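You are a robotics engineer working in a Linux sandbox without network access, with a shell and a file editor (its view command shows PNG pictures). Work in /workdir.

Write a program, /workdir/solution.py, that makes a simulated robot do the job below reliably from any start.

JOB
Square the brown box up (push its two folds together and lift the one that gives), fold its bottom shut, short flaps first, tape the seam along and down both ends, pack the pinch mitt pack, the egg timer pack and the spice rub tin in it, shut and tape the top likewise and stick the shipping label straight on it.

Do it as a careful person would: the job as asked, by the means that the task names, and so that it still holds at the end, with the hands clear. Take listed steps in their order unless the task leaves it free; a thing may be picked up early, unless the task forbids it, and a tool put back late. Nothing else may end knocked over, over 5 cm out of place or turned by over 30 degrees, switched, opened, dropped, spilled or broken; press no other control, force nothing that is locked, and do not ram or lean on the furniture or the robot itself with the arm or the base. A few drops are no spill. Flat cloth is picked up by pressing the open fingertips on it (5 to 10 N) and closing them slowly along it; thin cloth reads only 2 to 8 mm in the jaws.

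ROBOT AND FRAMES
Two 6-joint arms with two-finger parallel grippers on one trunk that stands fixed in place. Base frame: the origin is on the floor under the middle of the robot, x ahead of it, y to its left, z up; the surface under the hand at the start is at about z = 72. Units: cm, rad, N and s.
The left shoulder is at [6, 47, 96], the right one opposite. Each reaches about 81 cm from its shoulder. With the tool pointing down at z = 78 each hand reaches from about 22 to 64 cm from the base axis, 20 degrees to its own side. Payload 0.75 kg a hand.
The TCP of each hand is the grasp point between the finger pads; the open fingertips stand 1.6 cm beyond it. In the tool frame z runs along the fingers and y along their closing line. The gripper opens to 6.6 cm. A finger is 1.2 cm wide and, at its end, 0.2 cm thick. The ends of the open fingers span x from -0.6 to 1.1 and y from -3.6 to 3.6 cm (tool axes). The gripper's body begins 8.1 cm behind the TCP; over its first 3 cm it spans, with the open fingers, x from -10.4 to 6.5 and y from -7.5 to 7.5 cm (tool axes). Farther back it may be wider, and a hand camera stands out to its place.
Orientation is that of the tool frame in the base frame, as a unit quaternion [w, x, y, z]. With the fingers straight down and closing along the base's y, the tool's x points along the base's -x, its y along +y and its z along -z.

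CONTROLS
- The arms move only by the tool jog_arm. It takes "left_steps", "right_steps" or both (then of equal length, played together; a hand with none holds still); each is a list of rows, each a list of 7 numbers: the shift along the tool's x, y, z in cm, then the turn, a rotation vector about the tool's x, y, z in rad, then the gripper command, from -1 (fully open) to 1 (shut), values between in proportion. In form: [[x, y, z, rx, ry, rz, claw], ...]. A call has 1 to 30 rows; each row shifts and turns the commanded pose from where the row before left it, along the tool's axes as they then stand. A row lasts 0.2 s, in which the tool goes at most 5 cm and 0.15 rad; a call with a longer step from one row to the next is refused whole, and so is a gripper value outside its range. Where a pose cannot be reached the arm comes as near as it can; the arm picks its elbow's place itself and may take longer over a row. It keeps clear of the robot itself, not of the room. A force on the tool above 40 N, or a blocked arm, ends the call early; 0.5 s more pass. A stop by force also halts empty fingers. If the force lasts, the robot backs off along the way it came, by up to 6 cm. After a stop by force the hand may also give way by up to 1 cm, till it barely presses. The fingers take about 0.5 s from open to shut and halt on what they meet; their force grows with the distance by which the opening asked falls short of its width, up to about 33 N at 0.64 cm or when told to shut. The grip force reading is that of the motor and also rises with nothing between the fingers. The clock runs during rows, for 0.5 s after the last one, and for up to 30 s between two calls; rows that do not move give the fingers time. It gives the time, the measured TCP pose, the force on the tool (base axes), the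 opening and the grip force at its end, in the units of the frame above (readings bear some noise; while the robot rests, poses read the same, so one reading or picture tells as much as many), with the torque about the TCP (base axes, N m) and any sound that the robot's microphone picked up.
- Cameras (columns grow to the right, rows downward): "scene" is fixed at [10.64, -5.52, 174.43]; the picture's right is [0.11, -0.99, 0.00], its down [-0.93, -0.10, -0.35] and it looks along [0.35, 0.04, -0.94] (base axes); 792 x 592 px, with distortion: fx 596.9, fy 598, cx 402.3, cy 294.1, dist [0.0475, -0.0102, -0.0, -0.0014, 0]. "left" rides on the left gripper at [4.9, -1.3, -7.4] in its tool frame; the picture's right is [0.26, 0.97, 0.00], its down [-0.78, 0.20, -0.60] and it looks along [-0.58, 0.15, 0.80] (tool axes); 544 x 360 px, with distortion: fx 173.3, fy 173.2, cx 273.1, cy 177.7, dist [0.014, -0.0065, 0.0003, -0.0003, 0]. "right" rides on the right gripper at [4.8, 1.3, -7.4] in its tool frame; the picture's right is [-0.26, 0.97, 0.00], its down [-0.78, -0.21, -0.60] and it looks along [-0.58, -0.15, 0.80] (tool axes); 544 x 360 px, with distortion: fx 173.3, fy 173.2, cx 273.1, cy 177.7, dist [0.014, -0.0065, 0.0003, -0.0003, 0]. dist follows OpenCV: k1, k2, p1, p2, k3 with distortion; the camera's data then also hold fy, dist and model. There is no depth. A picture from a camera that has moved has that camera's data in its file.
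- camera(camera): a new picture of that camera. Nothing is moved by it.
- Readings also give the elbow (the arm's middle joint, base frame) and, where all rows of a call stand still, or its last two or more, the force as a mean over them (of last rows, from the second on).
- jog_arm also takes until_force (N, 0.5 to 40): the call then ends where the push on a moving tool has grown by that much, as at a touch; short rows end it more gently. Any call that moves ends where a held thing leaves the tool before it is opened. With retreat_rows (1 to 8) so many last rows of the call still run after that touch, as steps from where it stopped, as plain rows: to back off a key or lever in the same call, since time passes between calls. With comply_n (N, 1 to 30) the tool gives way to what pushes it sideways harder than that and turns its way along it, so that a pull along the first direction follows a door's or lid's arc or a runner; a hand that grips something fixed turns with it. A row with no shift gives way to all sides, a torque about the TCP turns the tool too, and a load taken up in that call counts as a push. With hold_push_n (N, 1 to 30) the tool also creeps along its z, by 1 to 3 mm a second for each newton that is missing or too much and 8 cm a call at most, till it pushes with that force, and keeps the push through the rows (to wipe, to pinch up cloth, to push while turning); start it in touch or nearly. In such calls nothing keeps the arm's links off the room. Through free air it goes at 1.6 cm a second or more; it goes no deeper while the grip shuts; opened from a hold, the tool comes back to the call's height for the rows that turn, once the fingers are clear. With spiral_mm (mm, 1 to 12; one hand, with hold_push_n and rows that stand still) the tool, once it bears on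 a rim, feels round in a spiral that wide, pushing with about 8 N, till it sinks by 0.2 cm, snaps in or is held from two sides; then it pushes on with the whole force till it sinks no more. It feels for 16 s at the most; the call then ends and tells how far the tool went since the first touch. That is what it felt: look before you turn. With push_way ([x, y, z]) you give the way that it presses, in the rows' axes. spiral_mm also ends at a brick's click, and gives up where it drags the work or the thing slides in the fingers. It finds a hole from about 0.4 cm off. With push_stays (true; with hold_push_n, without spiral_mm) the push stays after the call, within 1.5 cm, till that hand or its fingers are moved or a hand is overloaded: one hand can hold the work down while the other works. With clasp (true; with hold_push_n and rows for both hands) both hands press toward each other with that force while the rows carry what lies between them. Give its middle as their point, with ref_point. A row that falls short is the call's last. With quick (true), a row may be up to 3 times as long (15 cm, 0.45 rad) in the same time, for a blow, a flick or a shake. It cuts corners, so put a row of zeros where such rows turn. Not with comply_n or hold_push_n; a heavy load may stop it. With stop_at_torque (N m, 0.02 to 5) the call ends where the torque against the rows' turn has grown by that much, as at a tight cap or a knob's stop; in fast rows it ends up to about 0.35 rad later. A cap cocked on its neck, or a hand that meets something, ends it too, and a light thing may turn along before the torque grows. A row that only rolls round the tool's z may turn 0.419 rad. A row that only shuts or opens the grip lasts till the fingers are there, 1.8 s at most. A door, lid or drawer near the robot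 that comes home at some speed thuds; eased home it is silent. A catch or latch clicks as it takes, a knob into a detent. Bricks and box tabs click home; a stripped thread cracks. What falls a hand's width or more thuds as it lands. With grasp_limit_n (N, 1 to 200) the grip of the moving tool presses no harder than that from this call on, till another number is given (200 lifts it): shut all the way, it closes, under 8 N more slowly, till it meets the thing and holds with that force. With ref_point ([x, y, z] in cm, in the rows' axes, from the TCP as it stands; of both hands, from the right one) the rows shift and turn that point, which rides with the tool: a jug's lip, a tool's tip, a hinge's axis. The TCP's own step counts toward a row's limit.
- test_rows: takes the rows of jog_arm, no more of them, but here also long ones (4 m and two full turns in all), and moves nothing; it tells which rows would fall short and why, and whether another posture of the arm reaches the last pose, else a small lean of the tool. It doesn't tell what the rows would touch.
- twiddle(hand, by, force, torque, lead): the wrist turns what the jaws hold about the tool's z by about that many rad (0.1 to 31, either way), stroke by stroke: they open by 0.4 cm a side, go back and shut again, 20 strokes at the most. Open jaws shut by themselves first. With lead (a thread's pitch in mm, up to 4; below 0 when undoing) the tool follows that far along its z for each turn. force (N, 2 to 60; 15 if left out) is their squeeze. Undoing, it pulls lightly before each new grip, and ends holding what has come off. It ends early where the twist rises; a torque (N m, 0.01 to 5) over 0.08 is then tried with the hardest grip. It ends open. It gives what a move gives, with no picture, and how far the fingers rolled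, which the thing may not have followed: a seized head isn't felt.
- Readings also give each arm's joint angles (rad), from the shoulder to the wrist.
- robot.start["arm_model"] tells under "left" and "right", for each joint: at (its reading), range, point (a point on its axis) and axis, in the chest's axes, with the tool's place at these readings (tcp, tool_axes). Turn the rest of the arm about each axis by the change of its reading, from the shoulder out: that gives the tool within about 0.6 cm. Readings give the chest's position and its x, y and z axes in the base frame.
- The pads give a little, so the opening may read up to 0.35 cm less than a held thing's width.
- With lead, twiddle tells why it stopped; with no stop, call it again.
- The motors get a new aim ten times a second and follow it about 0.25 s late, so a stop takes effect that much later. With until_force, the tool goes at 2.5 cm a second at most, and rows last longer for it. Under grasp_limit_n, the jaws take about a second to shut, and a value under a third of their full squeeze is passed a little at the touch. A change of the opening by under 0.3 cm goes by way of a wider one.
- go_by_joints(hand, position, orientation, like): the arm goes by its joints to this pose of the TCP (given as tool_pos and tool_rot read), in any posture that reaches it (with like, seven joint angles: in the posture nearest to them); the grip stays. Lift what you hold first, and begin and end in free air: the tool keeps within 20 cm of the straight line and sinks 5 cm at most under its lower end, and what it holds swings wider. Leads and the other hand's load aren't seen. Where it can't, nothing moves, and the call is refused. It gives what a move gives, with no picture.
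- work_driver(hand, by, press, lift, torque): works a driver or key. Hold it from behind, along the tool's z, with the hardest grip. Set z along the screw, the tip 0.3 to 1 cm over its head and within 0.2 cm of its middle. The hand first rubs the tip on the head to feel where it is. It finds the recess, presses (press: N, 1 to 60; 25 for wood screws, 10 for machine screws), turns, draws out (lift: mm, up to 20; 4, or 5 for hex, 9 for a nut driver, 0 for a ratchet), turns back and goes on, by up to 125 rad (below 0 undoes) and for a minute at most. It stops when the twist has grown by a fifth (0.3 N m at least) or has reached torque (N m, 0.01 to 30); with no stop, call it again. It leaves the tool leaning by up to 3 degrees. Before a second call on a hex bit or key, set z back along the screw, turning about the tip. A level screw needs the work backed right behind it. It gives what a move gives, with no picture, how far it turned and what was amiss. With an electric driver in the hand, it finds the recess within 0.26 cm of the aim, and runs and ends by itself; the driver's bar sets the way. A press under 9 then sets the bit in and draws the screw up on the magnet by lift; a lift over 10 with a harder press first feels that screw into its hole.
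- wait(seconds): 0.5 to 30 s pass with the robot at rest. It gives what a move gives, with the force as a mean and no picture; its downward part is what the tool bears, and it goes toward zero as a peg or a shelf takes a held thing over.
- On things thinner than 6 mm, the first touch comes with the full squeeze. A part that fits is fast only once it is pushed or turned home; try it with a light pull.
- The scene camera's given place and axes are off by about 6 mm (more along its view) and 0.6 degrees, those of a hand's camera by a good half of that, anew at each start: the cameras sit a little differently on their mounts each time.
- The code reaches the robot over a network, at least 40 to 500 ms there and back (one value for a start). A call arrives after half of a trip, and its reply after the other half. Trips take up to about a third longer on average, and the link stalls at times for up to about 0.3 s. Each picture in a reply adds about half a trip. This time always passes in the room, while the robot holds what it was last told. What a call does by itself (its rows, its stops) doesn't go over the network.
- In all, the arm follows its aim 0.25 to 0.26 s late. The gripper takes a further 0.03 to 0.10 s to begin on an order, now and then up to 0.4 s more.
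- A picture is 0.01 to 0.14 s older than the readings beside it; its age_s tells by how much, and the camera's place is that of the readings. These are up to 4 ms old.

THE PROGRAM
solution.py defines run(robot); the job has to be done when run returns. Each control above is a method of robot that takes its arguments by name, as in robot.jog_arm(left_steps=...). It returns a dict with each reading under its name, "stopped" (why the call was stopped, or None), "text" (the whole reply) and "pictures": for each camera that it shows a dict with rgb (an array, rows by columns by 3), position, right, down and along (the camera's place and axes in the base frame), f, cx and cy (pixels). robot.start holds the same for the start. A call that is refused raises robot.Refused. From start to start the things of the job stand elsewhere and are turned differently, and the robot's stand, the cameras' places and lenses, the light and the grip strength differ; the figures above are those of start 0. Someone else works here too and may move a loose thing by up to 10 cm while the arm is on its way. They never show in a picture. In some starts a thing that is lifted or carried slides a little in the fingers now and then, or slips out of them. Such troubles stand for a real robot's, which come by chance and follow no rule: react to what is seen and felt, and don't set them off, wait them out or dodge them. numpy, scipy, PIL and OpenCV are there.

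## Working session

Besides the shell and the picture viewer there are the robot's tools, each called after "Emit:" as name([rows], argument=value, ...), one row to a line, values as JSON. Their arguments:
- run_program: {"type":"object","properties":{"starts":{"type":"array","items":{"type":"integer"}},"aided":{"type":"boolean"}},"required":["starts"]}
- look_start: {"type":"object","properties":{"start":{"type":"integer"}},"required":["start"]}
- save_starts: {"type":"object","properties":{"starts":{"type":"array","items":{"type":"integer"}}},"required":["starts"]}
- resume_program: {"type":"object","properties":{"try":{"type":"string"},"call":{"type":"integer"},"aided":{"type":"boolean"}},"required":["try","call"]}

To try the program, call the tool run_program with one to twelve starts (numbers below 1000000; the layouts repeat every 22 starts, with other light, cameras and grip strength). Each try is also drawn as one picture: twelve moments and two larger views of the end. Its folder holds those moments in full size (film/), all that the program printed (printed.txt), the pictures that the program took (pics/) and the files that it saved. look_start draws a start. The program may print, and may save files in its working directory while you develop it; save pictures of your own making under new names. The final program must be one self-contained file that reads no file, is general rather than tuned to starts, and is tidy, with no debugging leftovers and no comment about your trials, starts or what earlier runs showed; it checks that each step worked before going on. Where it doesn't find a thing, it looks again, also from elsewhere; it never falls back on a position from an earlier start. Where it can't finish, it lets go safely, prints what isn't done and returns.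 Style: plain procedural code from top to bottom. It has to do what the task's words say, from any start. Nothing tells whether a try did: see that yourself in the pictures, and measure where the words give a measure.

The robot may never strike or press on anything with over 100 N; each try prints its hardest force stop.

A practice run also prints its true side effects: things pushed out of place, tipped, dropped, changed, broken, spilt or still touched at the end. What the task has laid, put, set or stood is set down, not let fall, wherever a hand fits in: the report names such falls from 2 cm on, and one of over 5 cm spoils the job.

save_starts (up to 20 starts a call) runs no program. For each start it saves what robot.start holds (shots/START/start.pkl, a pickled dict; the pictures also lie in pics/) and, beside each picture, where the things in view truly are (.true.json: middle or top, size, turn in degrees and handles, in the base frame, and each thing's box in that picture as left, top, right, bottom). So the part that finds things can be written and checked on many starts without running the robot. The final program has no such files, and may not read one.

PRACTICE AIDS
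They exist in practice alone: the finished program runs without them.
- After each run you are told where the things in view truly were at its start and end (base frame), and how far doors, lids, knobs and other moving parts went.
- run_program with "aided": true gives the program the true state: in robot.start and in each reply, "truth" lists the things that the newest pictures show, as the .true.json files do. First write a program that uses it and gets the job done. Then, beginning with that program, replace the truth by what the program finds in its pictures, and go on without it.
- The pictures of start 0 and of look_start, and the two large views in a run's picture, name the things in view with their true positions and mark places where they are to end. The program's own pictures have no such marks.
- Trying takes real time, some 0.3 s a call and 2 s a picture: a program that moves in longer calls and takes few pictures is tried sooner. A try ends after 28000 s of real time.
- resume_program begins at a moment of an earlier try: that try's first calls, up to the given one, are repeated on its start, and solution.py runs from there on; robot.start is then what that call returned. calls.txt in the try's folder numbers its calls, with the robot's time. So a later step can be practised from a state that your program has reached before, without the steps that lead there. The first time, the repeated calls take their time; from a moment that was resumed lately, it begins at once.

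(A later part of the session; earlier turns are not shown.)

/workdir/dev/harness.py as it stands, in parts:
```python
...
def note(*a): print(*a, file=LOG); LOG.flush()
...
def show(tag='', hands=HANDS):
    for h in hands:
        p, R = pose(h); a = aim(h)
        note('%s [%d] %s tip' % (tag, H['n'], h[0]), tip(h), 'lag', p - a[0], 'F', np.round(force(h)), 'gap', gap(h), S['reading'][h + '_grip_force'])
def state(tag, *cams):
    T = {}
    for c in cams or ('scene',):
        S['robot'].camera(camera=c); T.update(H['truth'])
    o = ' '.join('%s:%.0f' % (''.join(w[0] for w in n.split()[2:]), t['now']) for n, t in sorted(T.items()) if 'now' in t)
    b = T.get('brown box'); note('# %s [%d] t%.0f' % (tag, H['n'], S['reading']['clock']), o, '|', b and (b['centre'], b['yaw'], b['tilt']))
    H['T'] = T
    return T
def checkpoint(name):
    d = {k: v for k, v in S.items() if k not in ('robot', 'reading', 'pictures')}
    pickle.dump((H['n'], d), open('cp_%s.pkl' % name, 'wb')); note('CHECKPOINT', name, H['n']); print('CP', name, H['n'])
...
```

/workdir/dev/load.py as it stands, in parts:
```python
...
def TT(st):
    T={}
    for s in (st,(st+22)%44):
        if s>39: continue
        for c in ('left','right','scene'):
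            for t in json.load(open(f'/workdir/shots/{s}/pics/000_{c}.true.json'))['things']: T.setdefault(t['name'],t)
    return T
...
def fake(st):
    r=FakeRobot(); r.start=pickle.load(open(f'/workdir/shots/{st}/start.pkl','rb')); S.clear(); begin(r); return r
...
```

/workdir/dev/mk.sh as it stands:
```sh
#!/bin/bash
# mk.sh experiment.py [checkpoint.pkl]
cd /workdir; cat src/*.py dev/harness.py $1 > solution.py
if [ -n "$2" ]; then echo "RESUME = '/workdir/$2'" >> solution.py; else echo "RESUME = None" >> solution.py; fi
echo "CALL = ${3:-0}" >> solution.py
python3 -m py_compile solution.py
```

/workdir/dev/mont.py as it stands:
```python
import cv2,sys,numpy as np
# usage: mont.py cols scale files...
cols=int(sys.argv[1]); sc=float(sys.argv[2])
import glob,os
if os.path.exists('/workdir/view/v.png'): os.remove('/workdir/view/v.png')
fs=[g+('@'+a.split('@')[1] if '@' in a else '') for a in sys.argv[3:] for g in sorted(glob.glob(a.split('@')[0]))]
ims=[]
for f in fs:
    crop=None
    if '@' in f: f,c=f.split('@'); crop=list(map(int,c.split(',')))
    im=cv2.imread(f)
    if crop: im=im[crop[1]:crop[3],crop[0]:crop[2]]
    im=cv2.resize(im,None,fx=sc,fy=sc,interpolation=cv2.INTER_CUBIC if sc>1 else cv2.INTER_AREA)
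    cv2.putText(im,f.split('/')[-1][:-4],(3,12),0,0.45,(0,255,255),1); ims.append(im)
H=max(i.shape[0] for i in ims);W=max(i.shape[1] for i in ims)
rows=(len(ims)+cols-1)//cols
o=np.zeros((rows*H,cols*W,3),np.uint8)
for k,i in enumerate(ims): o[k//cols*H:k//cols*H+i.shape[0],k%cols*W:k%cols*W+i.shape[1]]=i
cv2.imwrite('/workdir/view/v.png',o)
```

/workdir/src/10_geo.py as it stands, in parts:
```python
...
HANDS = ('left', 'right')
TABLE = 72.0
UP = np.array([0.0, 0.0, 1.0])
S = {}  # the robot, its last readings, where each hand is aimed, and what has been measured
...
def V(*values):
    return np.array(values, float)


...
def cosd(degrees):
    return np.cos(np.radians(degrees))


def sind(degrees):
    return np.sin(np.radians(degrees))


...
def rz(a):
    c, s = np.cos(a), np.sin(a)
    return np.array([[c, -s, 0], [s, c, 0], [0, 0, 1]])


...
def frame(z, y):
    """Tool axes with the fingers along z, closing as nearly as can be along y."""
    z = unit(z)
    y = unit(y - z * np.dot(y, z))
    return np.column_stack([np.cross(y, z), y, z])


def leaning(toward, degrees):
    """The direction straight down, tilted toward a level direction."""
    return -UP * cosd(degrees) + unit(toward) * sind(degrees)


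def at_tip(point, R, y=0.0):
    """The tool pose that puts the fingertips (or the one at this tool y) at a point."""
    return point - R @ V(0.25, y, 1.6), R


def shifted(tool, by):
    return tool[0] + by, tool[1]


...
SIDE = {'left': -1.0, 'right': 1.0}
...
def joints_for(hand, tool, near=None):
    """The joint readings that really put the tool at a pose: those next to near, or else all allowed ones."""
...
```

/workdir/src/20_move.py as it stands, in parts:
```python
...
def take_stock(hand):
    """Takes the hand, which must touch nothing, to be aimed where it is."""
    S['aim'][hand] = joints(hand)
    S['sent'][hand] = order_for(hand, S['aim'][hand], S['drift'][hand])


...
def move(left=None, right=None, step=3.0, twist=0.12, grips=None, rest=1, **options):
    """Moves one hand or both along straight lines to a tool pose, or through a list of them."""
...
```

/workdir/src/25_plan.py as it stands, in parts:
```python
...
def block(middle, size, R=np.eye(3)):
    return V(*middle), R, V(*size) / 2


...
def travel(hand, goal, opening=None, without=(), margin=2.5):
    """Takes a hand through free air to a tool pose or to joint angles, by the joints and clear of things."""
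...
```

Emit:
resume_program(try="021_start3", call=108, aided=true)

```text
start 3: the program ran to its end; ended at 253 s after 20 calls; force stops 0; side effects: parcel gun is still touched; picture: runs/024_start3/film.png
truly, at the start (base frame, cm): brown box middle [39.9, -10.8, 72.2], turned -73.0 degrees; pinch mitt pack middle [47.4, 15.0, 74.4], turned 37.0 degrees; brown box inside top [35.6, -12.2, 80.3], turned -73.0 degrees; egg timer pack middle [41.5, 21.8, 74.2], turned 41.0 degrees; spice rub tin middle [35.5, 28.8, 74.4], turned 41.0 degrees; shipping label middle [66.6, 18.4, 79.5], turned -83.0 degrees; brown box left bottom flap middle [30.3, -9.6, 72.8], turned to 0.0 degrees (shut 90.0, open 0.0); prize tray middle [41.5, 21.8, 72.4], turned 41.0 degrees; brown box left wall middle [38.7, -7.0, 72.8], turned to 2.0 degrees (shut 90.0, open 0.0); brown box front bottom flap middle [31.2, -13.6, 72.2], turned to 0.0 degrees (shut 90.0, open 0.0); brown box left top flap middle [47.0, -4.4, 72.8], turned to 0.0 degrees (shut 90.0, open 0.0); brown box front top flap middle [48.6, -8.1, 72.2], turned to 0.0 degrees (shut 90.0, open 0.0); brown box back bottom flap middle [35.9, -28.8, 73.1], turned to 0.0 degrees (shut 90.0, open 0.0); brown box back wall middle [44.7, -26.1, 73.1], turned to 178.0 degrees (shut 90.0, open 0.0); brown box back top flap middle [53.4, -23.4, 73.1], turned to 0.0 degrees (shut 90.0, open 0.0); brown box right bottom flap middle [37.5, -32.5, 72.5], turned to -0.0 degrees (shut 90.0, open 0.0)
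truly, at the end (base frame, cm): brown box middle [40.6, -6.5, 72.2], turned -76.0 degrees; pinch mitt pack middle [47.5, 17.2, 74.4], turned 39.0 degrees; egg timer pack middle [41.4, 23.8, 74.2], turned 42.0 degrees; shipping label middle [66.6, 18.4, 79.5], turned -83.0 degrees; red tape gun middle [43.2, -15.0, 106.6], turned -168.0 degrees; brown box left wall middle [37.0, 8.4, 79.6], turned to 113.2 degrees (shut 90.0, open 0.0); brown box left bottom flap middle [28.5, 6.3, 79.6], turned to 0.0 degrees (shut 90.0, open 0.0); prize tray middle [41.4, 23.9, 72.4], turned 43.0 degrees; brown box left top flap middle [45.5, 10.3, 79.7], turned to 1.2 degrees (shut 90.0, open 0.0); brown box back wall middle [39.1, -0.4, 87.2], turned to 66.8 degrees (shut 90.0, open 0.0); brown box back bottom flap middle [30.3, -2.5, 87.2], turned to 0.0 degrees (shut 90.0, open 0.0); brown box back top flap middle [48.0, 1.8, 87.3], turned to -0.3 degrees (shut 90.0, open 0.0); brown box front bottom flap middle [31.7, -8.7, 72.2], turned to 0.9 degrees (shut 90.0, open 0.0); brown box right wall middle [42.7, -15.3, 79.8], turned to 113.2 degrees (shut 90.0, open 0.0); brown box right bottom flap middle [34.2, -17.3, 79.8], turned to -0.0 degrees (shut 90.0, open 0.0); brown box front top flap middle [49.5, -4.4, 72.3], turned to 1.2 degrees (shut 90.0, open 0.0)
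truly, parts that move: brown box left bottom flap turns from 90 (shut) to 0 (open) degrees: 0 at the start, 0 to 0 on the way, 0 at the end; brown box left wall turns from 90 (shut) to 0 (open) degrees: 2 at the start, 2 to 114.8 on the way, 113.2 at the end; brown box front bottom flap turns from 90 (shut) to 0 (open) degrees: 0 at the start, 0 to 0.9 on the way, 0.9 at the end; brown box left top flap turns from 90 (shut) to 0 (open) degrees: 0 at the start, 0 to 1.3 on the way, 1.2 at the end; brown box front top flap turns from 90 (shut) to 0 (open) degrees: 0 at the start, 0 to 1.2 on the way, 1.2 at the end; brown box back bottom flap turns from 90 (shut) to 0 (open) degrees: 0 at the start, 0 to 0 on the way, 0 at the end; brown box back wall turns from 90 (shut) to 0 (open) degrees: 178 at the start, 65.2 to 178 on the way, 66.8 at the end; brown box back top flap turns from 90 (shut) to 0 (open) degrees: 0 at the start, -0.3 to 0 on the way, -0.3 at the end
```

```bash
cd /workdir && dev/L 250; python3 dev/mont.py 3 1 "runs/024_start3/*_scene.png@150,50,650,400"
```

```text
runs/024_start3
z [112] r tip [ 42.05 -12.3  108.03] lag [0.39 0.11 1.63] F [ 2.  1. 10.] gap 2.17 24.4
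[-0.38, -0.28, -0.22]
go [113] r tip [ 34.1  -12.28 106.34] lag [ 0.43  0.12 -0.02] F [14.  4. -8.] gap 2.17 23.9
[0.09, 0.15, 0.35]
# r [114] t217 bbf:0 btf:-0 bw:65 fbf:1 lbf:0 ltf:1 lw:115 rbf:-0 rtf:-0 rw:115 | ([40.6, -6.5, 72.2], -76.0, 0)
off [115] r tip [ 31.97 -12.39 111.22] lag [ 0.3   0.01 -0.33] F [  2.   0. -14.] gap 2.17 23.7
# r [116] t221 bbf:0 btf:-0 bw:89 fbf:1 ftf:1 lbf:0 ltf:1 lw:91 rbf:-0 rw:91 | ([40.6, -6.5, 72.2], -76.0, 0)
z [118] r tip [ 34.78 -12.15 103.4 ] lag [0.55 0.25 0.83] F [2. 1. 7.] gap 2.17 24.6
[-0.44, -0.52, -0.11]
go [119] r tip [ 26.69 -12.17 103.27] lag [0.46 0.23 0.69] F [ 9.  4. -4.] gap 2.17 24.4
[0.24, -0.53, 0.33]
# r [120] t232 bbf:0 btf:-0 bw:90 fbf:1 ftf:1 lbf:0 ltf:1 lw:90 rbf:-0 rw:90 | ([40.6, -6.5, 72.2], -76.0, 0)
off [121] r tip [ 24.42 -12.15 107.38] lag [ 0.18  0.25 -0.38] F [  2.   0. -14.] gap 2.19 24.0
# r [122] t236 bbf:0 btf:-0 bw:90 fbf:1 ftf:1 lbf:0 ltf:1 lw:90 rbf:-0 rw:90 | ([40.6, -6.5, 72.2], -76.0, 0)
z [124] r tip [ 52.12 -12.48 108.22] lag [ 0.46 -0.07  1.9 ] F [3. 2. 9.] gap 2.17 24.1
[-0.3, 0.38, -0.28]
go [125] r tip [ 44.1  -12.36 106.32] lag [0.46 0.04 0.04] F [15.  5. -9.] gap 2.17 23.9
[-0.11, -0.03, 0.2]
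# r [126] t249 bbf:0 btf:-0 bw:67 fbf:1 lbf:0 ltf:1 lw:113 rbf:-0 rtf:-0 rw:113 | ([40.6, -6.5, 72.2], -76.0, 0)
off [127] r tip [ 41.96 -12.33 111.29] lag [ 0.32  0.07 -0.18] F [13.  4. -8.] gap 2.17 24.1
# r [128] t253 bbf:0 btf:-0 bw:67 fbf:1 ftf:1 lbf:0 ltf:1 lw:113 rbf:-0 rw:113 | ([40.6, -6.5, 72.2], -76.0, 0)
```

View /workdir/view/v.png

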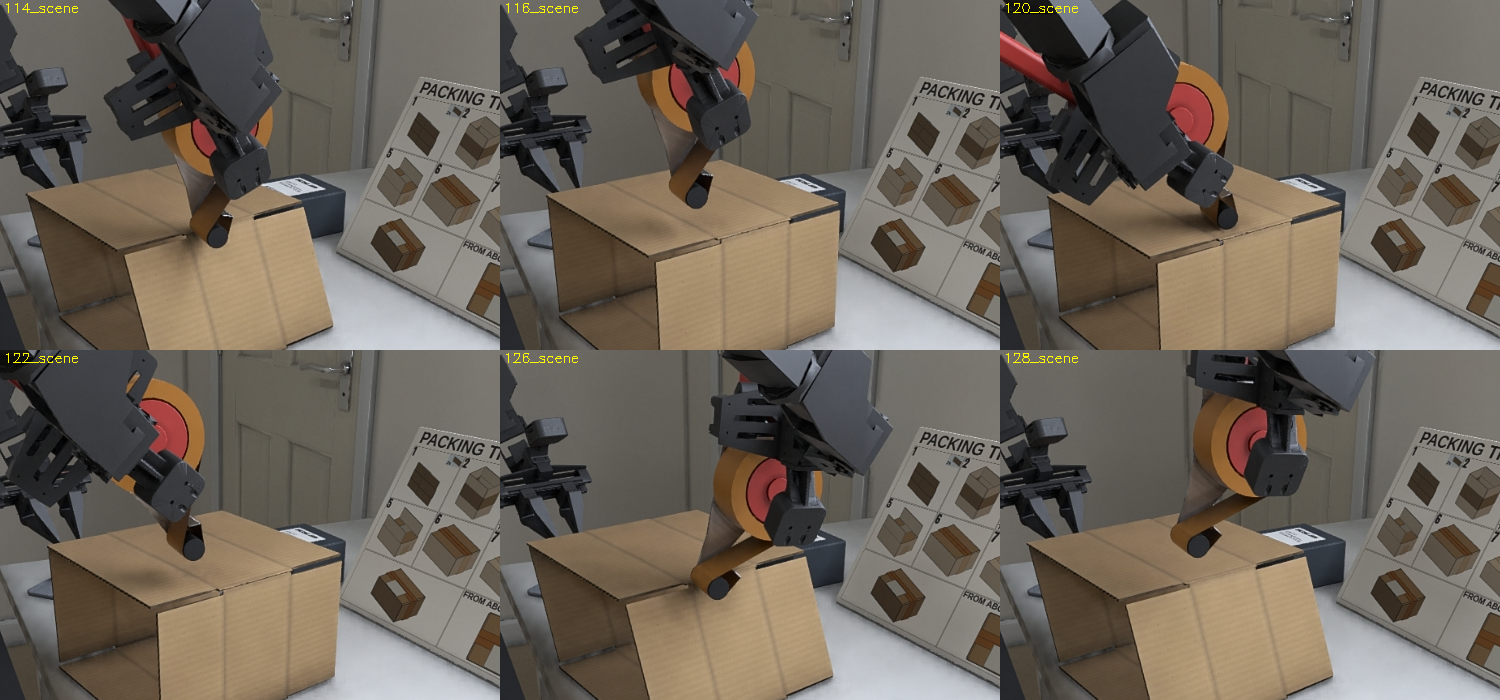

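```bash
cd /workdir && python3 dev/mont.py 2 3 "runs/024_start3/126_scene.png@250,150,500,330" "runs/024_start3/128_scene.png@250,150,500,330"
```

```text
(no output)
```

View /workdir/view/v.png

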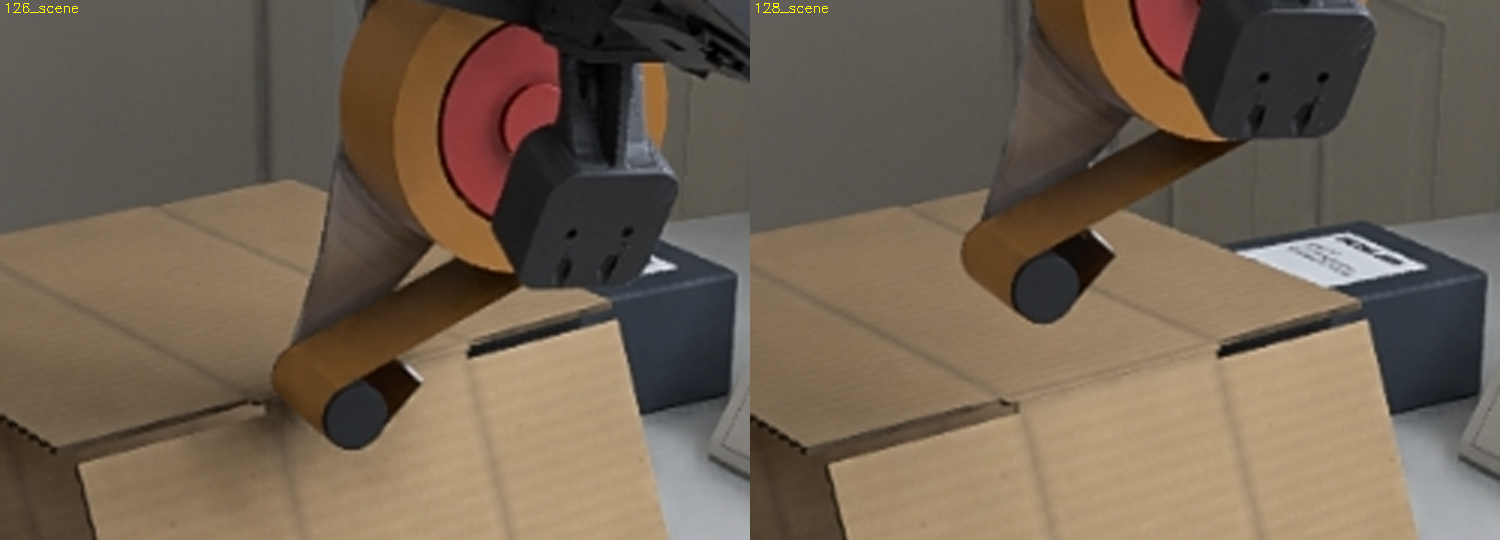

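```bash
cd /workdir
cat > dev/lay.py <<'E'
exec(open('/workdir/dev/load.py').read())
K=4.2; W,Hh=int(130*K),int(62*K)
def px(p): return (int((55-p[1])*K),int((78-p[0])*K))
def rect(im,c,size,yaw,col,th=1):
    R=rz(np.radians(yaw))[:2,:2]; P=[px(np.array(c[:2])+R@V(a*size[0]/2,b*size[1]/2)) for a,b in((1,1),(1,-1),(-1,-1),(-1,1))]
    cv2.polylines(im,[np.array(P)],True,col,th)
ims=[]
for st in range(22):
    T=TT(st); im=np.full((Hh,W,3),255,np.uint8)
    for y in range(-70,51,10): cv2.line(im,px((78,y)),px((16,y)),(200,200,200) if y else (120,120,120))
    for x in range(20,71,10): cv2.line(im,px((x,55)),px((x,-75)),(200,200,200) if x!=40 else (120,120,120))
    for n,t in T.items():
        if n=='brown box':
            ex=rz(np.radians(t['yaw']))[:,0]; rect(im,V(*t['centre'])+8*ex,(40,26.3),t['yaw'],(0,100,180),2)
        elif not n.startswith('brown'):
            rect(im,t['centre'],t['size'],t['yaw'],(0,0,255) if 'gun' in n else (160,0,0),1)
    cv2.putText(im,str(st),(3,18),0,0.7,(0,0,0),2); cv2.rectangle(im,(0,0),(W-1,Hh-1),(0,0,0)); ims.append(im)
    if st==0: print({n:(t['size']) for n,t in T.items() if not n.startswith('brown')})
ims+= [np.full((Hh,W,3),255,np.uint8)]*2
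cv2.imwrite('/workdir/view/v.png',np.vstack([np.hstack(ims[i:i+4]) for i in range(0,24,4)]))
E
python3 dev/lay.py
```

```text
{'pinch mitt pack': [10.5, 5.2, 4.0], 'egg timer pack': [7.5, 5.0, 3.6], 'spice rub tin': [5.6, 5.6, 4.0], 'shipping label': [7.6, 11.4, 0.0], 'prize tray': [17.0, 29.0, 0.8], 'red tape gun': [30.7, 12.5, 5.8]}
```

View /workdir/view/v.png

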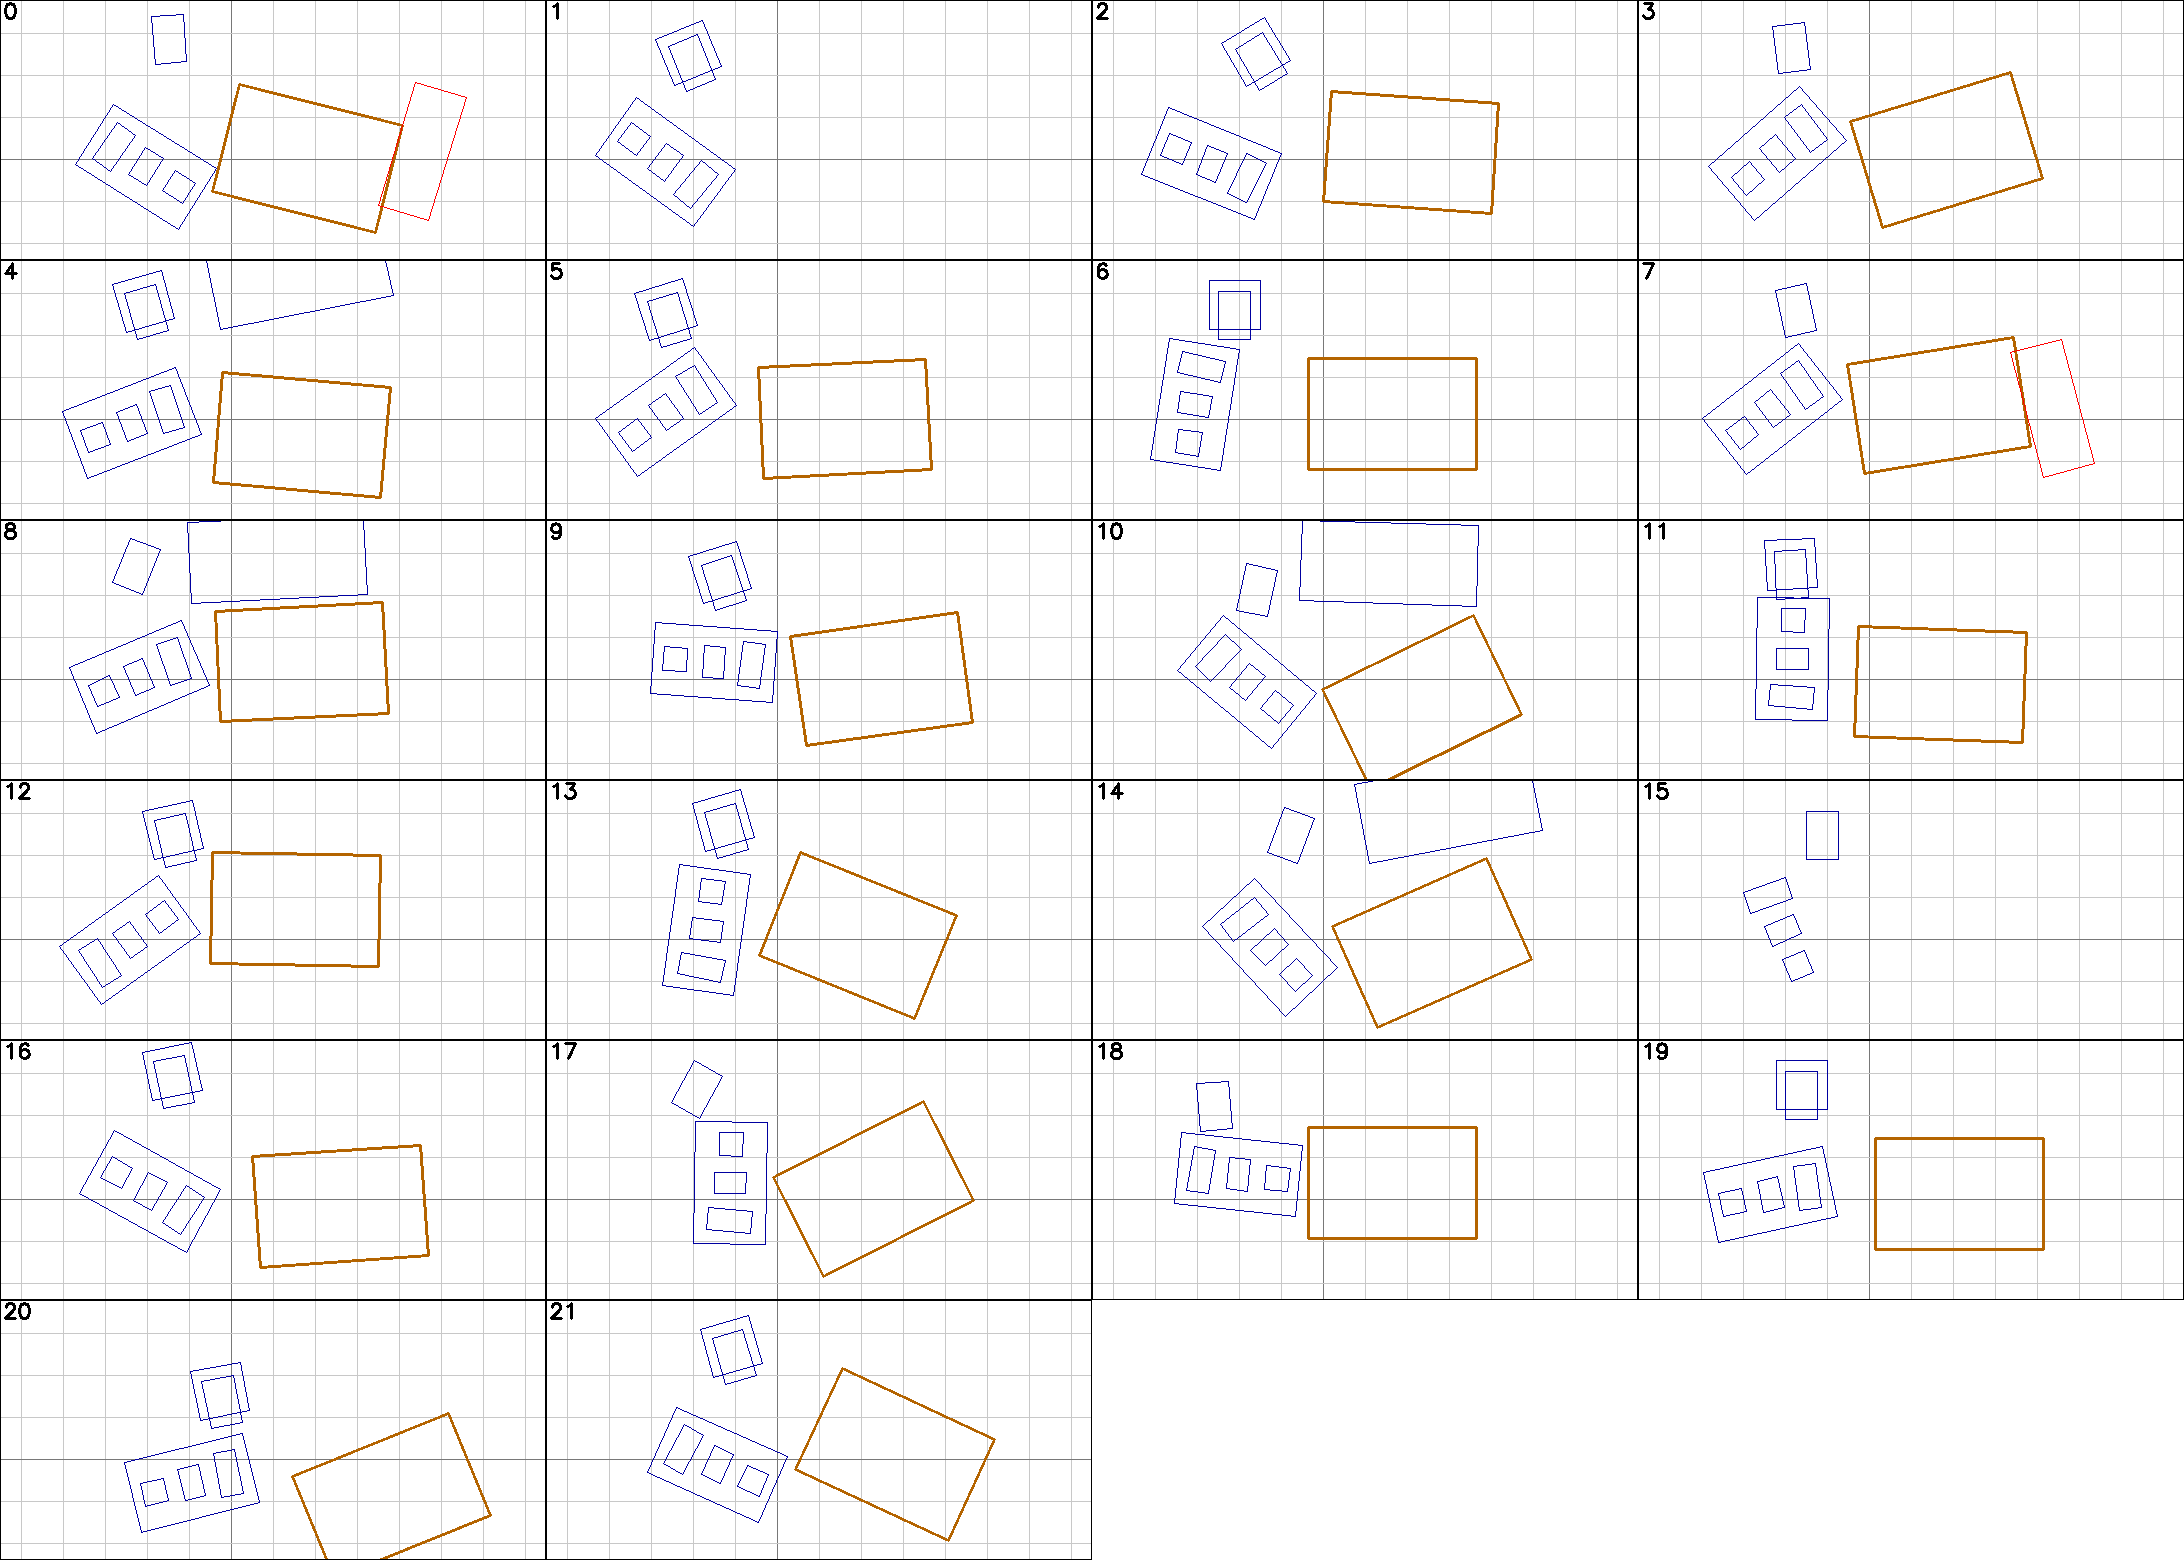

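```bash
cd /workdir && cat > src/55_box.py <<'E'


# ---------------------------------------------------------------- turning the box and creasing its flaps

LONG, WIDE, HIGH, FLAP = 12.4, 8.4, 5.05, 8.2  # half the outer length, width and wall height; a flap's length


def box_axes(place):
    """The box's middle on the table, its long axis (to the right) and its cross axis (away from the robot)."""
    along = rz(place[2])[:, 0]
    return V(place[0], place[1], TABLE), along, np.cross(UP, along)


def end_grasp(hand, middle, heading, swing, out):
    """A tool pose with both fingertips so far out from an end wall, the wrist swung about the long axis."""
    along = rz(heading)[:, 0]
    outward = along * SIDE[hand]
    radial = UP * cosd(swing) + np.cross(UP, along) * sind(swing)
    R = frame(-outward * cosd(42) - radial * sind(42), np.cross(outward, radial))
    return at_tip(middle + outward * (LONG + 0.4 + out), R)


def both(way):
    """The arguments of move for a function that gives each hand's way."""
    return {hand: way(hand) for hand in HANDS}


def quarter_turn(place, goal, sense, start, end):
    """Clasps the box by its end walls, rolls it a quarter turn (sense 1: near side up) and sets it down at goal.

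    start and end tell how far the box reaches below the middle of its walls before and after.
    """
    middle = box_axes(place)[0] + UP * start
    for hand in HANDS:
        travel(hand, shifted(end_grasp(hand, middle, place[2], -45 * sense, 2.5), UP * 3), 6.6)
    move(**both(lambda hand: end_grasp(hand, middle, place[2], -45 * sense, 1.5)), step=1.5)
    move(**both(lambda hand: end_grasp(hand, middle, place[2], -45 * sense, -1.6)), step=0.6, rest=2)
    show('clasp')
    stops = []
    for angle in np.arange(0, 91, 7.5):
        at = place + (goal - place) * angle / 90
        stops.append((box_axes(at)[0] + UP * (start * cosd(angle) + end * sind(angle) + 1.5), at[2], (angle - 45) * sense))
    move(**both(lambda hand: [end_grasp(hand, *stop, -1.6) for stop in stops]), step=1.5, twist=0.1)
    show('rolled'); state('rolled')
    middle = box_axes(goal)[0] + UP * end
    move(**both(lambda hand: end_grasp(hand, middle, goal[2], 45 * sense, -1.6)), step=0.5, rest=2)
    move(**both(lambda hand: end_grasp(hand, middle, goal[2], 45 * sense, 3)), step=0.7)


def crease_short(place, rim):
    """Bends both short flaps well past shut, so that they stay shut."""
    middle, along, across = box_axes(place)

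    def pushing(hand, angle, radius=4.2, off=0.0):
        outward = along * SIDE[hand]
        flap, face = UP * cosd(angle) - outward * sind(angle), outward * cosd(angle) + UP * sind(angle)
        R = frame(leaning(-outward, np.interp(angle, (0, 135), (50, 24))), np.cross(outward, UP))
        return at_tip(middle + outward * 12 + UP * (rim - 0.6) + flap * radius + face * (0.8 + off), R)

    for hand in HANDS:
        travel(hand, pushing(hand, 0, off=3), 2.0)
    for a0, a1 in ((0, 45), (45, 90), (90, 140)):
        move(**both(lambda hand: [pushing(hand, angle) for angle in np.linspace(a0, a1, 6)]), step=0.7)
        show('short'); state('short%d' % a1)
    move(**both(lambda hand: [pushing(hand, angle) for angle in (120, 100, 80)] + [pushing(hand, 80, off=11)]), step=1.5)


def crease_long(place, rim):
    """Folds both long flaps down; let go, they stand half shut."""
    middle, along, across = box_axes(place)

    def pushing(hand, angle, radius=5.5, off=0.0):
        outward, own = across * SIDE[hand], along * SIDE[hand]
        flap, face = UP * cosd(angle) - outward * sind(angle), outward * cosd(angle) + UP * sind(angle)
        back = own * cosd(30) + outward * sind(30)
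        R = frame(leaning(-back, 45), np.cross(back, UP))
        return at_tip(middle + outward * 8 + own * (0.3 + angle / 60) + UP * (rim - 0.2) + flap * radius + face * (0.8 + off), R)

    for hand in HANDS:
        travel(hand, [shifted(pushing(hand, 0, off=3), UP * 6)][0], 0.0)
    move(**both(lambda hand: pushing(hand, 0, off=2)), step=1.5)
    for a0, a1 in ((0, 45), (45, 95)):
        move(**both(lambda hand: [pushing(hand, angle) for angle in np.linspace(a0, a1, 6)]), step=0.7)
        show('long'); state('long%d' % a1)
    move(**both(lambda hand: [pushing(hand, angle) for angle in (80, 60, 40)] + [pushing(hand, 40, off=5)]), step=1.5)
E
cat >> dev/harness.py <<'E'
def true_box(T=None):
    T = T or H['T']; g = lambda n: V(*T['brown box ' + n]['centre']) if 'brown box ' + n in T else None
    l, r = g('left wall'), g('right wall')
    if l is None or r is None:
        for c in ('left', 'right'):
            S['robot'].camera(camera=c); T.update(H['truth'])
        l, r = g('left wall'), g('right wall')
    c = (l + r) / 2; note('   true box', c, np.degrees(np.arctan2(*(r - l)[1::-1])).round(1), 'dz', round(r[2] - l[2], 2))
    return V(c[0], c[1], np.arctan2(*(r - l)[1::-1]))
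E
cat > dev/e12.py <<'E'
def experiment():
    for h in HANDS: take_stock(h)
    state('0'); place = true_box(); goal = V(39, -13, -np.pi / 2)
    S['room']['box'] = [block((*place[:2], 80.4), (24.8, 26.4, 16.8), rz(place[2]))]
    quarter_turn(place, goal, 1, WIDE, HIGH + FLAP); state('stood'); place = true_box(); checkpoint('stood')
    S['room']['box'] = [block((*place[:2], 85.2), (24.8, 16.8, 26.4), rz(place[2]))]
    crease_short(place, 18.3); state('short'); place = true_box(); checkpoint('short')
    crease_long(place, 18.3); state('long'); place = true_box(); checkpoint('long')
E
dev/mk.sh dev/e12.py runs/015_start3/cp_open.pkl 77; tail -3 runs/017_start3/calls.txt
```

```text
75 130.0 s camera
76 140.9 s wait
77 141.2 s camera
```

Emit:
resume_program(try="017_start3", call=77, aided=true)

```text
start 3: the program ran to its end; ended at 195 s after 22 calls; force stops 0; side effects: none; picture: runs/025_start3/film.png
truly, at the start (base frame, cm): brown box middle [39.9, -10.8, 72.2], turned -73.0 degrees; pinch mitt pack middle [47.4, 15.0, 74.4], turned 37.0 degrees; brown box inside top [35.6, -12.2, 80.3], turned -73.0 degrees; egg timer pack middle [41.5, 21.8, 74.2], turned 41.0 degrees; spice rub tin middle [35.5, 28.8, 74.4], turned 41.0 degrees; shipping label middle [66.6, 18.4, 79.5], turned -83.0 degrees; brown box left bottom flap middle [30.3, -9.6, 72.8], turned to 0.0 degrees (shut 90.0, open 0.0); prize tray middle [41.5, 21.8, 72.4], turned 41.0 degrees; brown box left wall middle [38.7, -7.0, 72.8], turned to 2.0 degrees (shut 90.0, open 0.0); brown box front bottom flap middle [31.2, -13.6, 72.2], turned to 0.0 degrees (shut 90.0, open 0.0); brown box left top flap middle [47.0, -4.4, 72.8], turned to 0.0 degrees (shut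 90.0, open 0.0); brown box front top flap middle [48.6, -8.1, 72.2], turned to 0.0 degrees (shut 90.0, open 0.0); brown box back bottom flap middle [35.9, -28.8, 73.1], turned to 0.0 degrees (shut 90.0, open 0.0); brown box back wall middle [44.7, -26.1, 73.1], turned to 178.0 degrees (shut 90.0, open 0.0); brown box back top flap middle [53.4, -23.4, 73.1], turned to 0.0 degrees (shut 90.0, open 0.0); brown box right bottom flap middle [37.5, -32.5, 72.5], turned to -0.0 degrees (shut 90.0, open 0.0)
truly, at the end (base frame, cm): brown box middle [33.7, -15.7, 85.1], turned -81.0 degrees; pinch mitt pack middle [47.5, 17.2, 74.4], turned 39.0 degrees; brown box inside top [41.7, -14.4, 89.6], turned -81.0 degrees; egg timer pack middle [41.4, 23.8, 74.2], turned 42.0 degrees; spice rub tin middle [35.2, 30.6, 74.4], turned 42.0 degrees; shipping label middle [66.6, 18.4, 79.5], turned -83.0 degrees; brown box front bottom flap middle [33.6, -15.7, 94.3], turned to -1.5 degrees (shut 90.0, open 0.0); brown box right bottom flap middle [43.2, -22.9, 91.2], turned to 70.1 degrees (shut 90.0, open 0.0); brown box back bottom flap middle [50.0, -13.6, 94.3], turned to -1.4 degrees (shut 90.0, open 0.0); brown box left bottom flap middle [40.3, -6.3, 91.5], turned to 66.1 degrees (shut 90.0, open 0.0); brown box right wall middle [43.7, -26.6, 85.1], turned to 88.0 degrees (shut 90.0, open 0.0); brown box back wall middle [49.9, -13.6, 85.1], turned to 92.0 degrees (shut 90.0, open 0.0); brown box left wall middle [39.8, -2.6, 85.1], turned to 88.0 degrees (shut 90.0, open 0.0); brown box front top flap middle [33.9, -15.6, 76.0], turned to 4.0 degrees (shut 90.0, open 0.0); brown box right top flap middle [43.7, -26.6, 76.4], turned to 0.7 degrees (shut 90.0, open 0.0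); brown box back top flap middle [49.9, -13.6, 76.0], turned to 0.1 degrees (shut 90.0, open 0.0)
truly, parts that move: brown box left bottom flap turns from 90 (shut) to 0 (open) degrees: 0 at the start, 0 to 125.3 on the way, 66.1 at the end; brown box left wall turns from 90 (shut) to 0 (open) degrees: 2 at the start, 2 to 91.4 on the way, 88 at the end; brown box front bottom flap turns from 90 (shut) to 0 (open) degrees: 0 at the start, -2.5 to 0.9 on the way, -1.5 at the end; brown box left top flap turns from 90 (shut) to 0 (open) degrees: 0 at the start, -3.7 to 1.3 on the way, -0.9 at the end; brown box front top flap turns from 90 (shut) to 0 (open) degrees: 0 at the start, 0 to 16.2 on the way, 4 at the end; brown box back bottom flap turns from 90 (shut) to 0 (open) degrees: 0 at the start, -4 to 0 on the way, -1.4 at the end; brown box back wall turns from 90 (shut) to 0 (open) degrees: 178 at the start, 88.6 to 178 on the way, 92 at the end; brown box back top flap turns from 90 (shut) to 0 (open) degrees: 0 at the start, -0.3 to 2.3 on the way, 0.1 at the end
CP stood 87
CP short 97
 call last):
  File "solution.py", line 851, in run
    experiment()
    ~~~~~~~~~~^^
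  File "solution.py", line 870, in experiment
    crease_long(place, 18.3); state('long'); place = true_box(); checkpoint('long')
    ~~~~~~~~~~~^^^^^^^^^^^^^
  File "solution.py", line 804, in crease_long
    travel(hand, [shifted(pushing(hand, 0, off=3), UP * 6)][0], 0.0)
    ~~~~~~^^^^^^^^^^^^^^^^^^^^^^^^^^^^^^^^^^^^^^^^^^^^^^^^^^^^^^^^^^
  File "solution.py", line 420, in travel
    raise Trouble('a place is out of the %s hand\'s reach' % hand)
<run_path>.Trouble: a place is out of the right hand's reach
```

```bash
cd /workdir && dev/L 200; python3 dev/mont.py 4 0.7 "runs/025_start3/*_scene.png@100,0,700,520"
```

```text
runs/025_start3
# 0 [78] t141 bbf:0 btf:-0 bw:89 fbf:1 lbf:0 ltf:1 lw:91 rbf:-0 rtf:-0 rw:91 | ([40.6, -6.5, 72.2], -76.0, 0)
   true box [40.55 -6.35 80.4 ] -76.5 dz 0.0
clasp [82] l tip [38.56  5.09 80.69] lag [0.62 0.53 0.29] F [-8. 16.  9.] gap 6.54 0.0
clasp [82] r tip [ 44.67 -19.59  80.13] lag [ 1.42 -2.3  -0.26] F [ -5. -11.   5.] gap 6.59 0.0
rolled [83] l tip [40.02 -1.01 86.86] lag [1.01 0.79 0.12] F [-16.  18.   4.] gap 6.62 0.1
rolled [83] r tip [ 40.   -25.8   87.01] lag [ 0.94 -1.64  0.27] F [-6. -7.  7.] gap 6.59 0.3
# rolled [84] t162 bbf:-0 bw:107 fbf:1 ftf:13 lbf:0 ltf:-1 lw:73 rbf:2 rtf:-0 rw:73 | ([33.5, -12.6, 85.6], -82.0, 85)
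# stood [87] t167 bbf:-0 bw:111 fbf:1 ftf:2 lbf:0 ltf:-1 lw:69 rbf:1 rtf:1 rw:69 | ([33.4, -12.5, 85.1], -80.0, 90)
   true box [ 41.5 -13.9  85.1] -80.1 dz 0.0
CHECKPOINT stood 87
short [90] l tip [40.62 -4.14 93.71] lag [0.75 0.31 0.47] F [-11.  15.   1.] gap 2.01 0.5
short [90] r tip [ 43.91 -25.22  93.4 ] lag [ 0.7  -1.86  0.17] F [-4. -8. -2.] gap 2.03 0.0
# short45 [91] t177 bbf:-1 btf:2 bw:96 fbf:-0 lbf:26 ltf:-1 lw:84 rbf:28 rtf:1 rw:84 | ([34.0, -15.5, 85.1], -81.0, 90)
short [92] l tip [41.15 -6.18 91.84] lag [0.96 0.05 1.33] F [-11.  17.   5.] gap 2.01 0.3
short [92] r tip [ 43.83 -23.06  91.43] lag [ 0.92 -1.5   0.93] F [-7. -8. 12.] gap 2.01 0.0
# short90 [93] t179 bbf:-4 btf:2 bw:94 fbf:-2 lbf:62 ltf:-1 lw:86 rbf:69 rtf:1 rw:86 | ([34.2, -15.6, 85.1], -81.0, 90)
short [94] l tip [39.68 -5.97 87.78] lag [-0.33 -0.62  0.77] F [-5.  6.  4.] gap 2.01 0.0
short [94] r tip [ 42.61 -22.2   87.3 ] lag [-0.4   0.24  0.29] F [2. 3. 7.] gap 2.01 0.1
# short140 [95] t183 bbf:-2 bw:92 fbf:-1 ftf:6 lbf:125 ltf:-1 lw:88 rbf:131 rtf:1 rw:88 | ([33.4, -15.6, 85.1], -81.0, 90)
# short [97] t187 bbf:-1 bw:92 fbf:-2 ftf:4 lbf:66 ltf:-1 lw:88 rbf:70 rtf:1 rw:88 | ([33.7, -15.7, 85.1], -81.0, 90)
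   true box [ 41.75 -14.6   85.1 ] -80.8 dz 0.0
CHECKPOINT short 97
   call 98 ["left hand out of reach, approached as far as the arm can: row 14 (row 14: the arm can't take that pose from this posture; short by 0.6 cm and 0.07 rad)"]
Traceback (most recent call last):
  File "solution.py", line 851, in run
    experiment()
    ~~~~~~~~~~^^
  File "solution.py", line 870, in experiment
    crease_long(place, 18.3); state('long'); place = true_box(); checkpoint('long')
    ~~~~~~~~~~~^^^^^^^^^^^^^
  File "solution.py", line 804, in crease_long
    travel(hand, [shifted(pushing(hand, 0, off=3), UP * 6)][0], 0.0)
    ~~~~~~^^^^^^^^^^^^^^^^^^^^^^^^^^^^^^^^^^^^^^^^^^^^^^^^^^^^^^^^^^
  File "solution.py", line 420, in travel
    raise Trouble('a place is out of the %s hand\'s reach' % hand)
<run_path>.Trouble: a place is out of the right hand's reach
```

View /workdir/view/v.png

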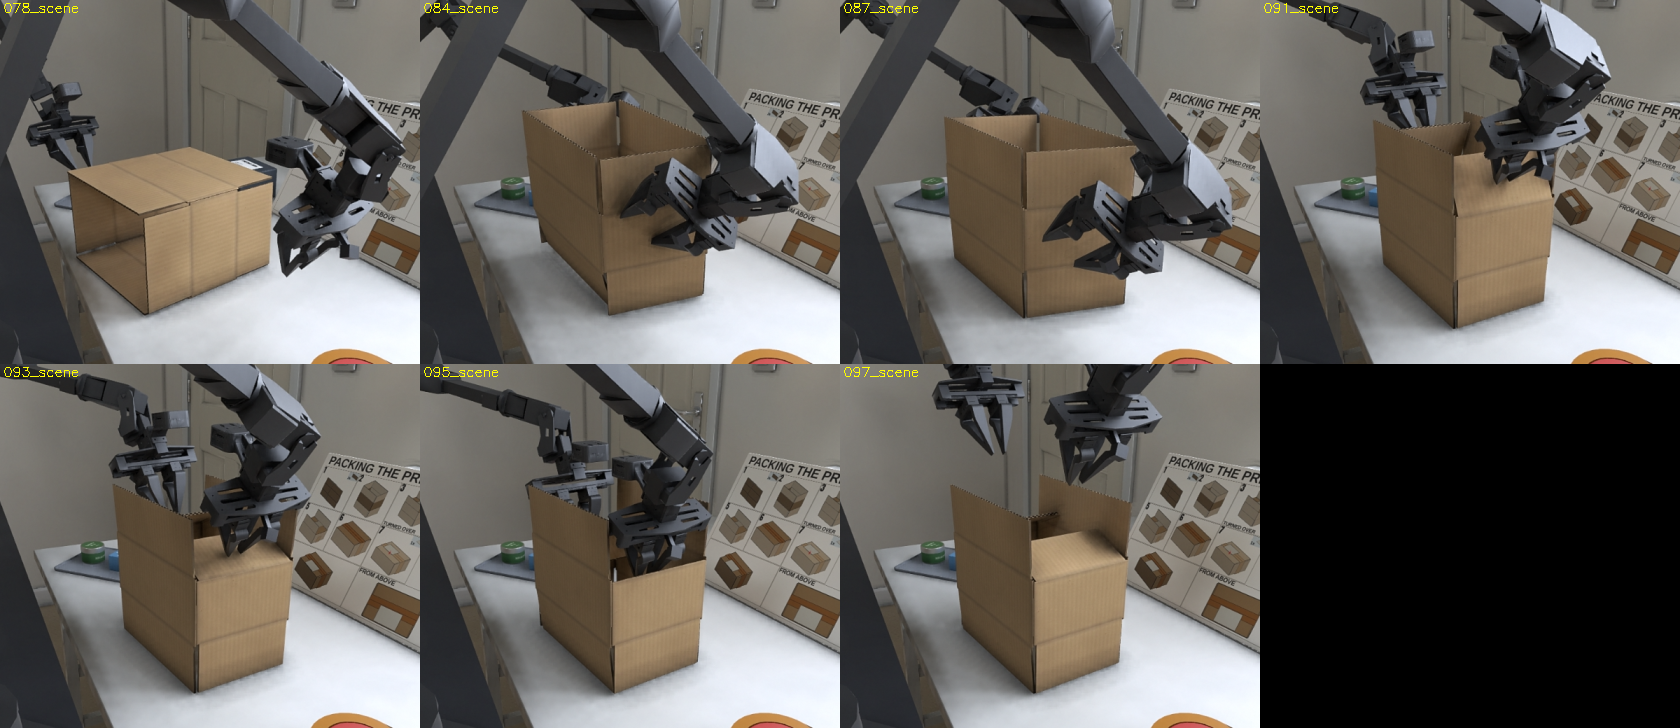

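```bash
cd /workdir
cat > dev/t16.py <<'E'
exec(open('/workdir/dev/load.py').read())
r=fake(3); n,d=pickle.load(open('/workdir/runs/025_start3/cp_short.pkl','rb')); S.update(d)
print(S['aim']); print(r.start['arm_model']['left'])
place=V(41.75,-14.6,np.radians(-80.8)); middle, along, across = box_axes(place)
hand='left'
outward, own = across * SIDE[hand], along * SIDE[hand]
back = own * cosd(30) + outward * sind(30)
R = frame(leaning(-back, 45), np.cross(back, UP))
print(joints_for(hand,at_tip(middle+outward*11.8+UP*29.6,R)))
E
python3 dev/t16.py | cut -c1-1500
```

```text
{'left': array([ 0.88,  0.52,  1.  , -2.78, -1.1 ,  2.57]), 'right': array([ 0.29,  0.19,  1.52, -2.58, -1.38,  1.5 ])}
{'at': [0.70267, 0.11414, 0.0, 1.61216, -0.00035, 1.43082, 0.70023], 'range': [[-3.05433, 3.05433], [-1.81514, 1.22173], [0.0, 0.0], [0.03491, 3.10669], [-3.05433, 3.05433], [-1.8326, 2.19911], [-3.05433, 3.05433]], 'point': [[6.0, 47.0, -4.8], [6.0, 47.0, 0.0], [6.0, 47.0, 0.0], [13.12, 40.97, 29.13], [28.2, 28.2, 26.03], [35.74, 21.81, 24.48], [35.61, 21.92, 14.01]], 'axis': [[0.0, 0.0, -1.0], [0.6463, 0.7631, 0.0], [0.0, 0.0, 0.0], [0.6463, 0.7631, 0.0], [-0.7539, 0.6385, 0.1549], [0.6464, 0.763, 0.0003], [0.0116, -0.0103, 0.9999]], 'slides': [False, False, False, False, False, False, False], 'tcp': [35.51, 22.02, 4.51], 'tool_axes': [[-0.9999, 0.0018, 0.0108], [0.0019, 0.9999, 0.0103], [-0.0108, 0.0103, -0.9999]]}
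[array([ 1.29,  0.67,  0.84, -0.31,  0.91,  0.53]), array([ 1.29,  0.67,  0.84,  2.83, -0.92, -2.61])]
```

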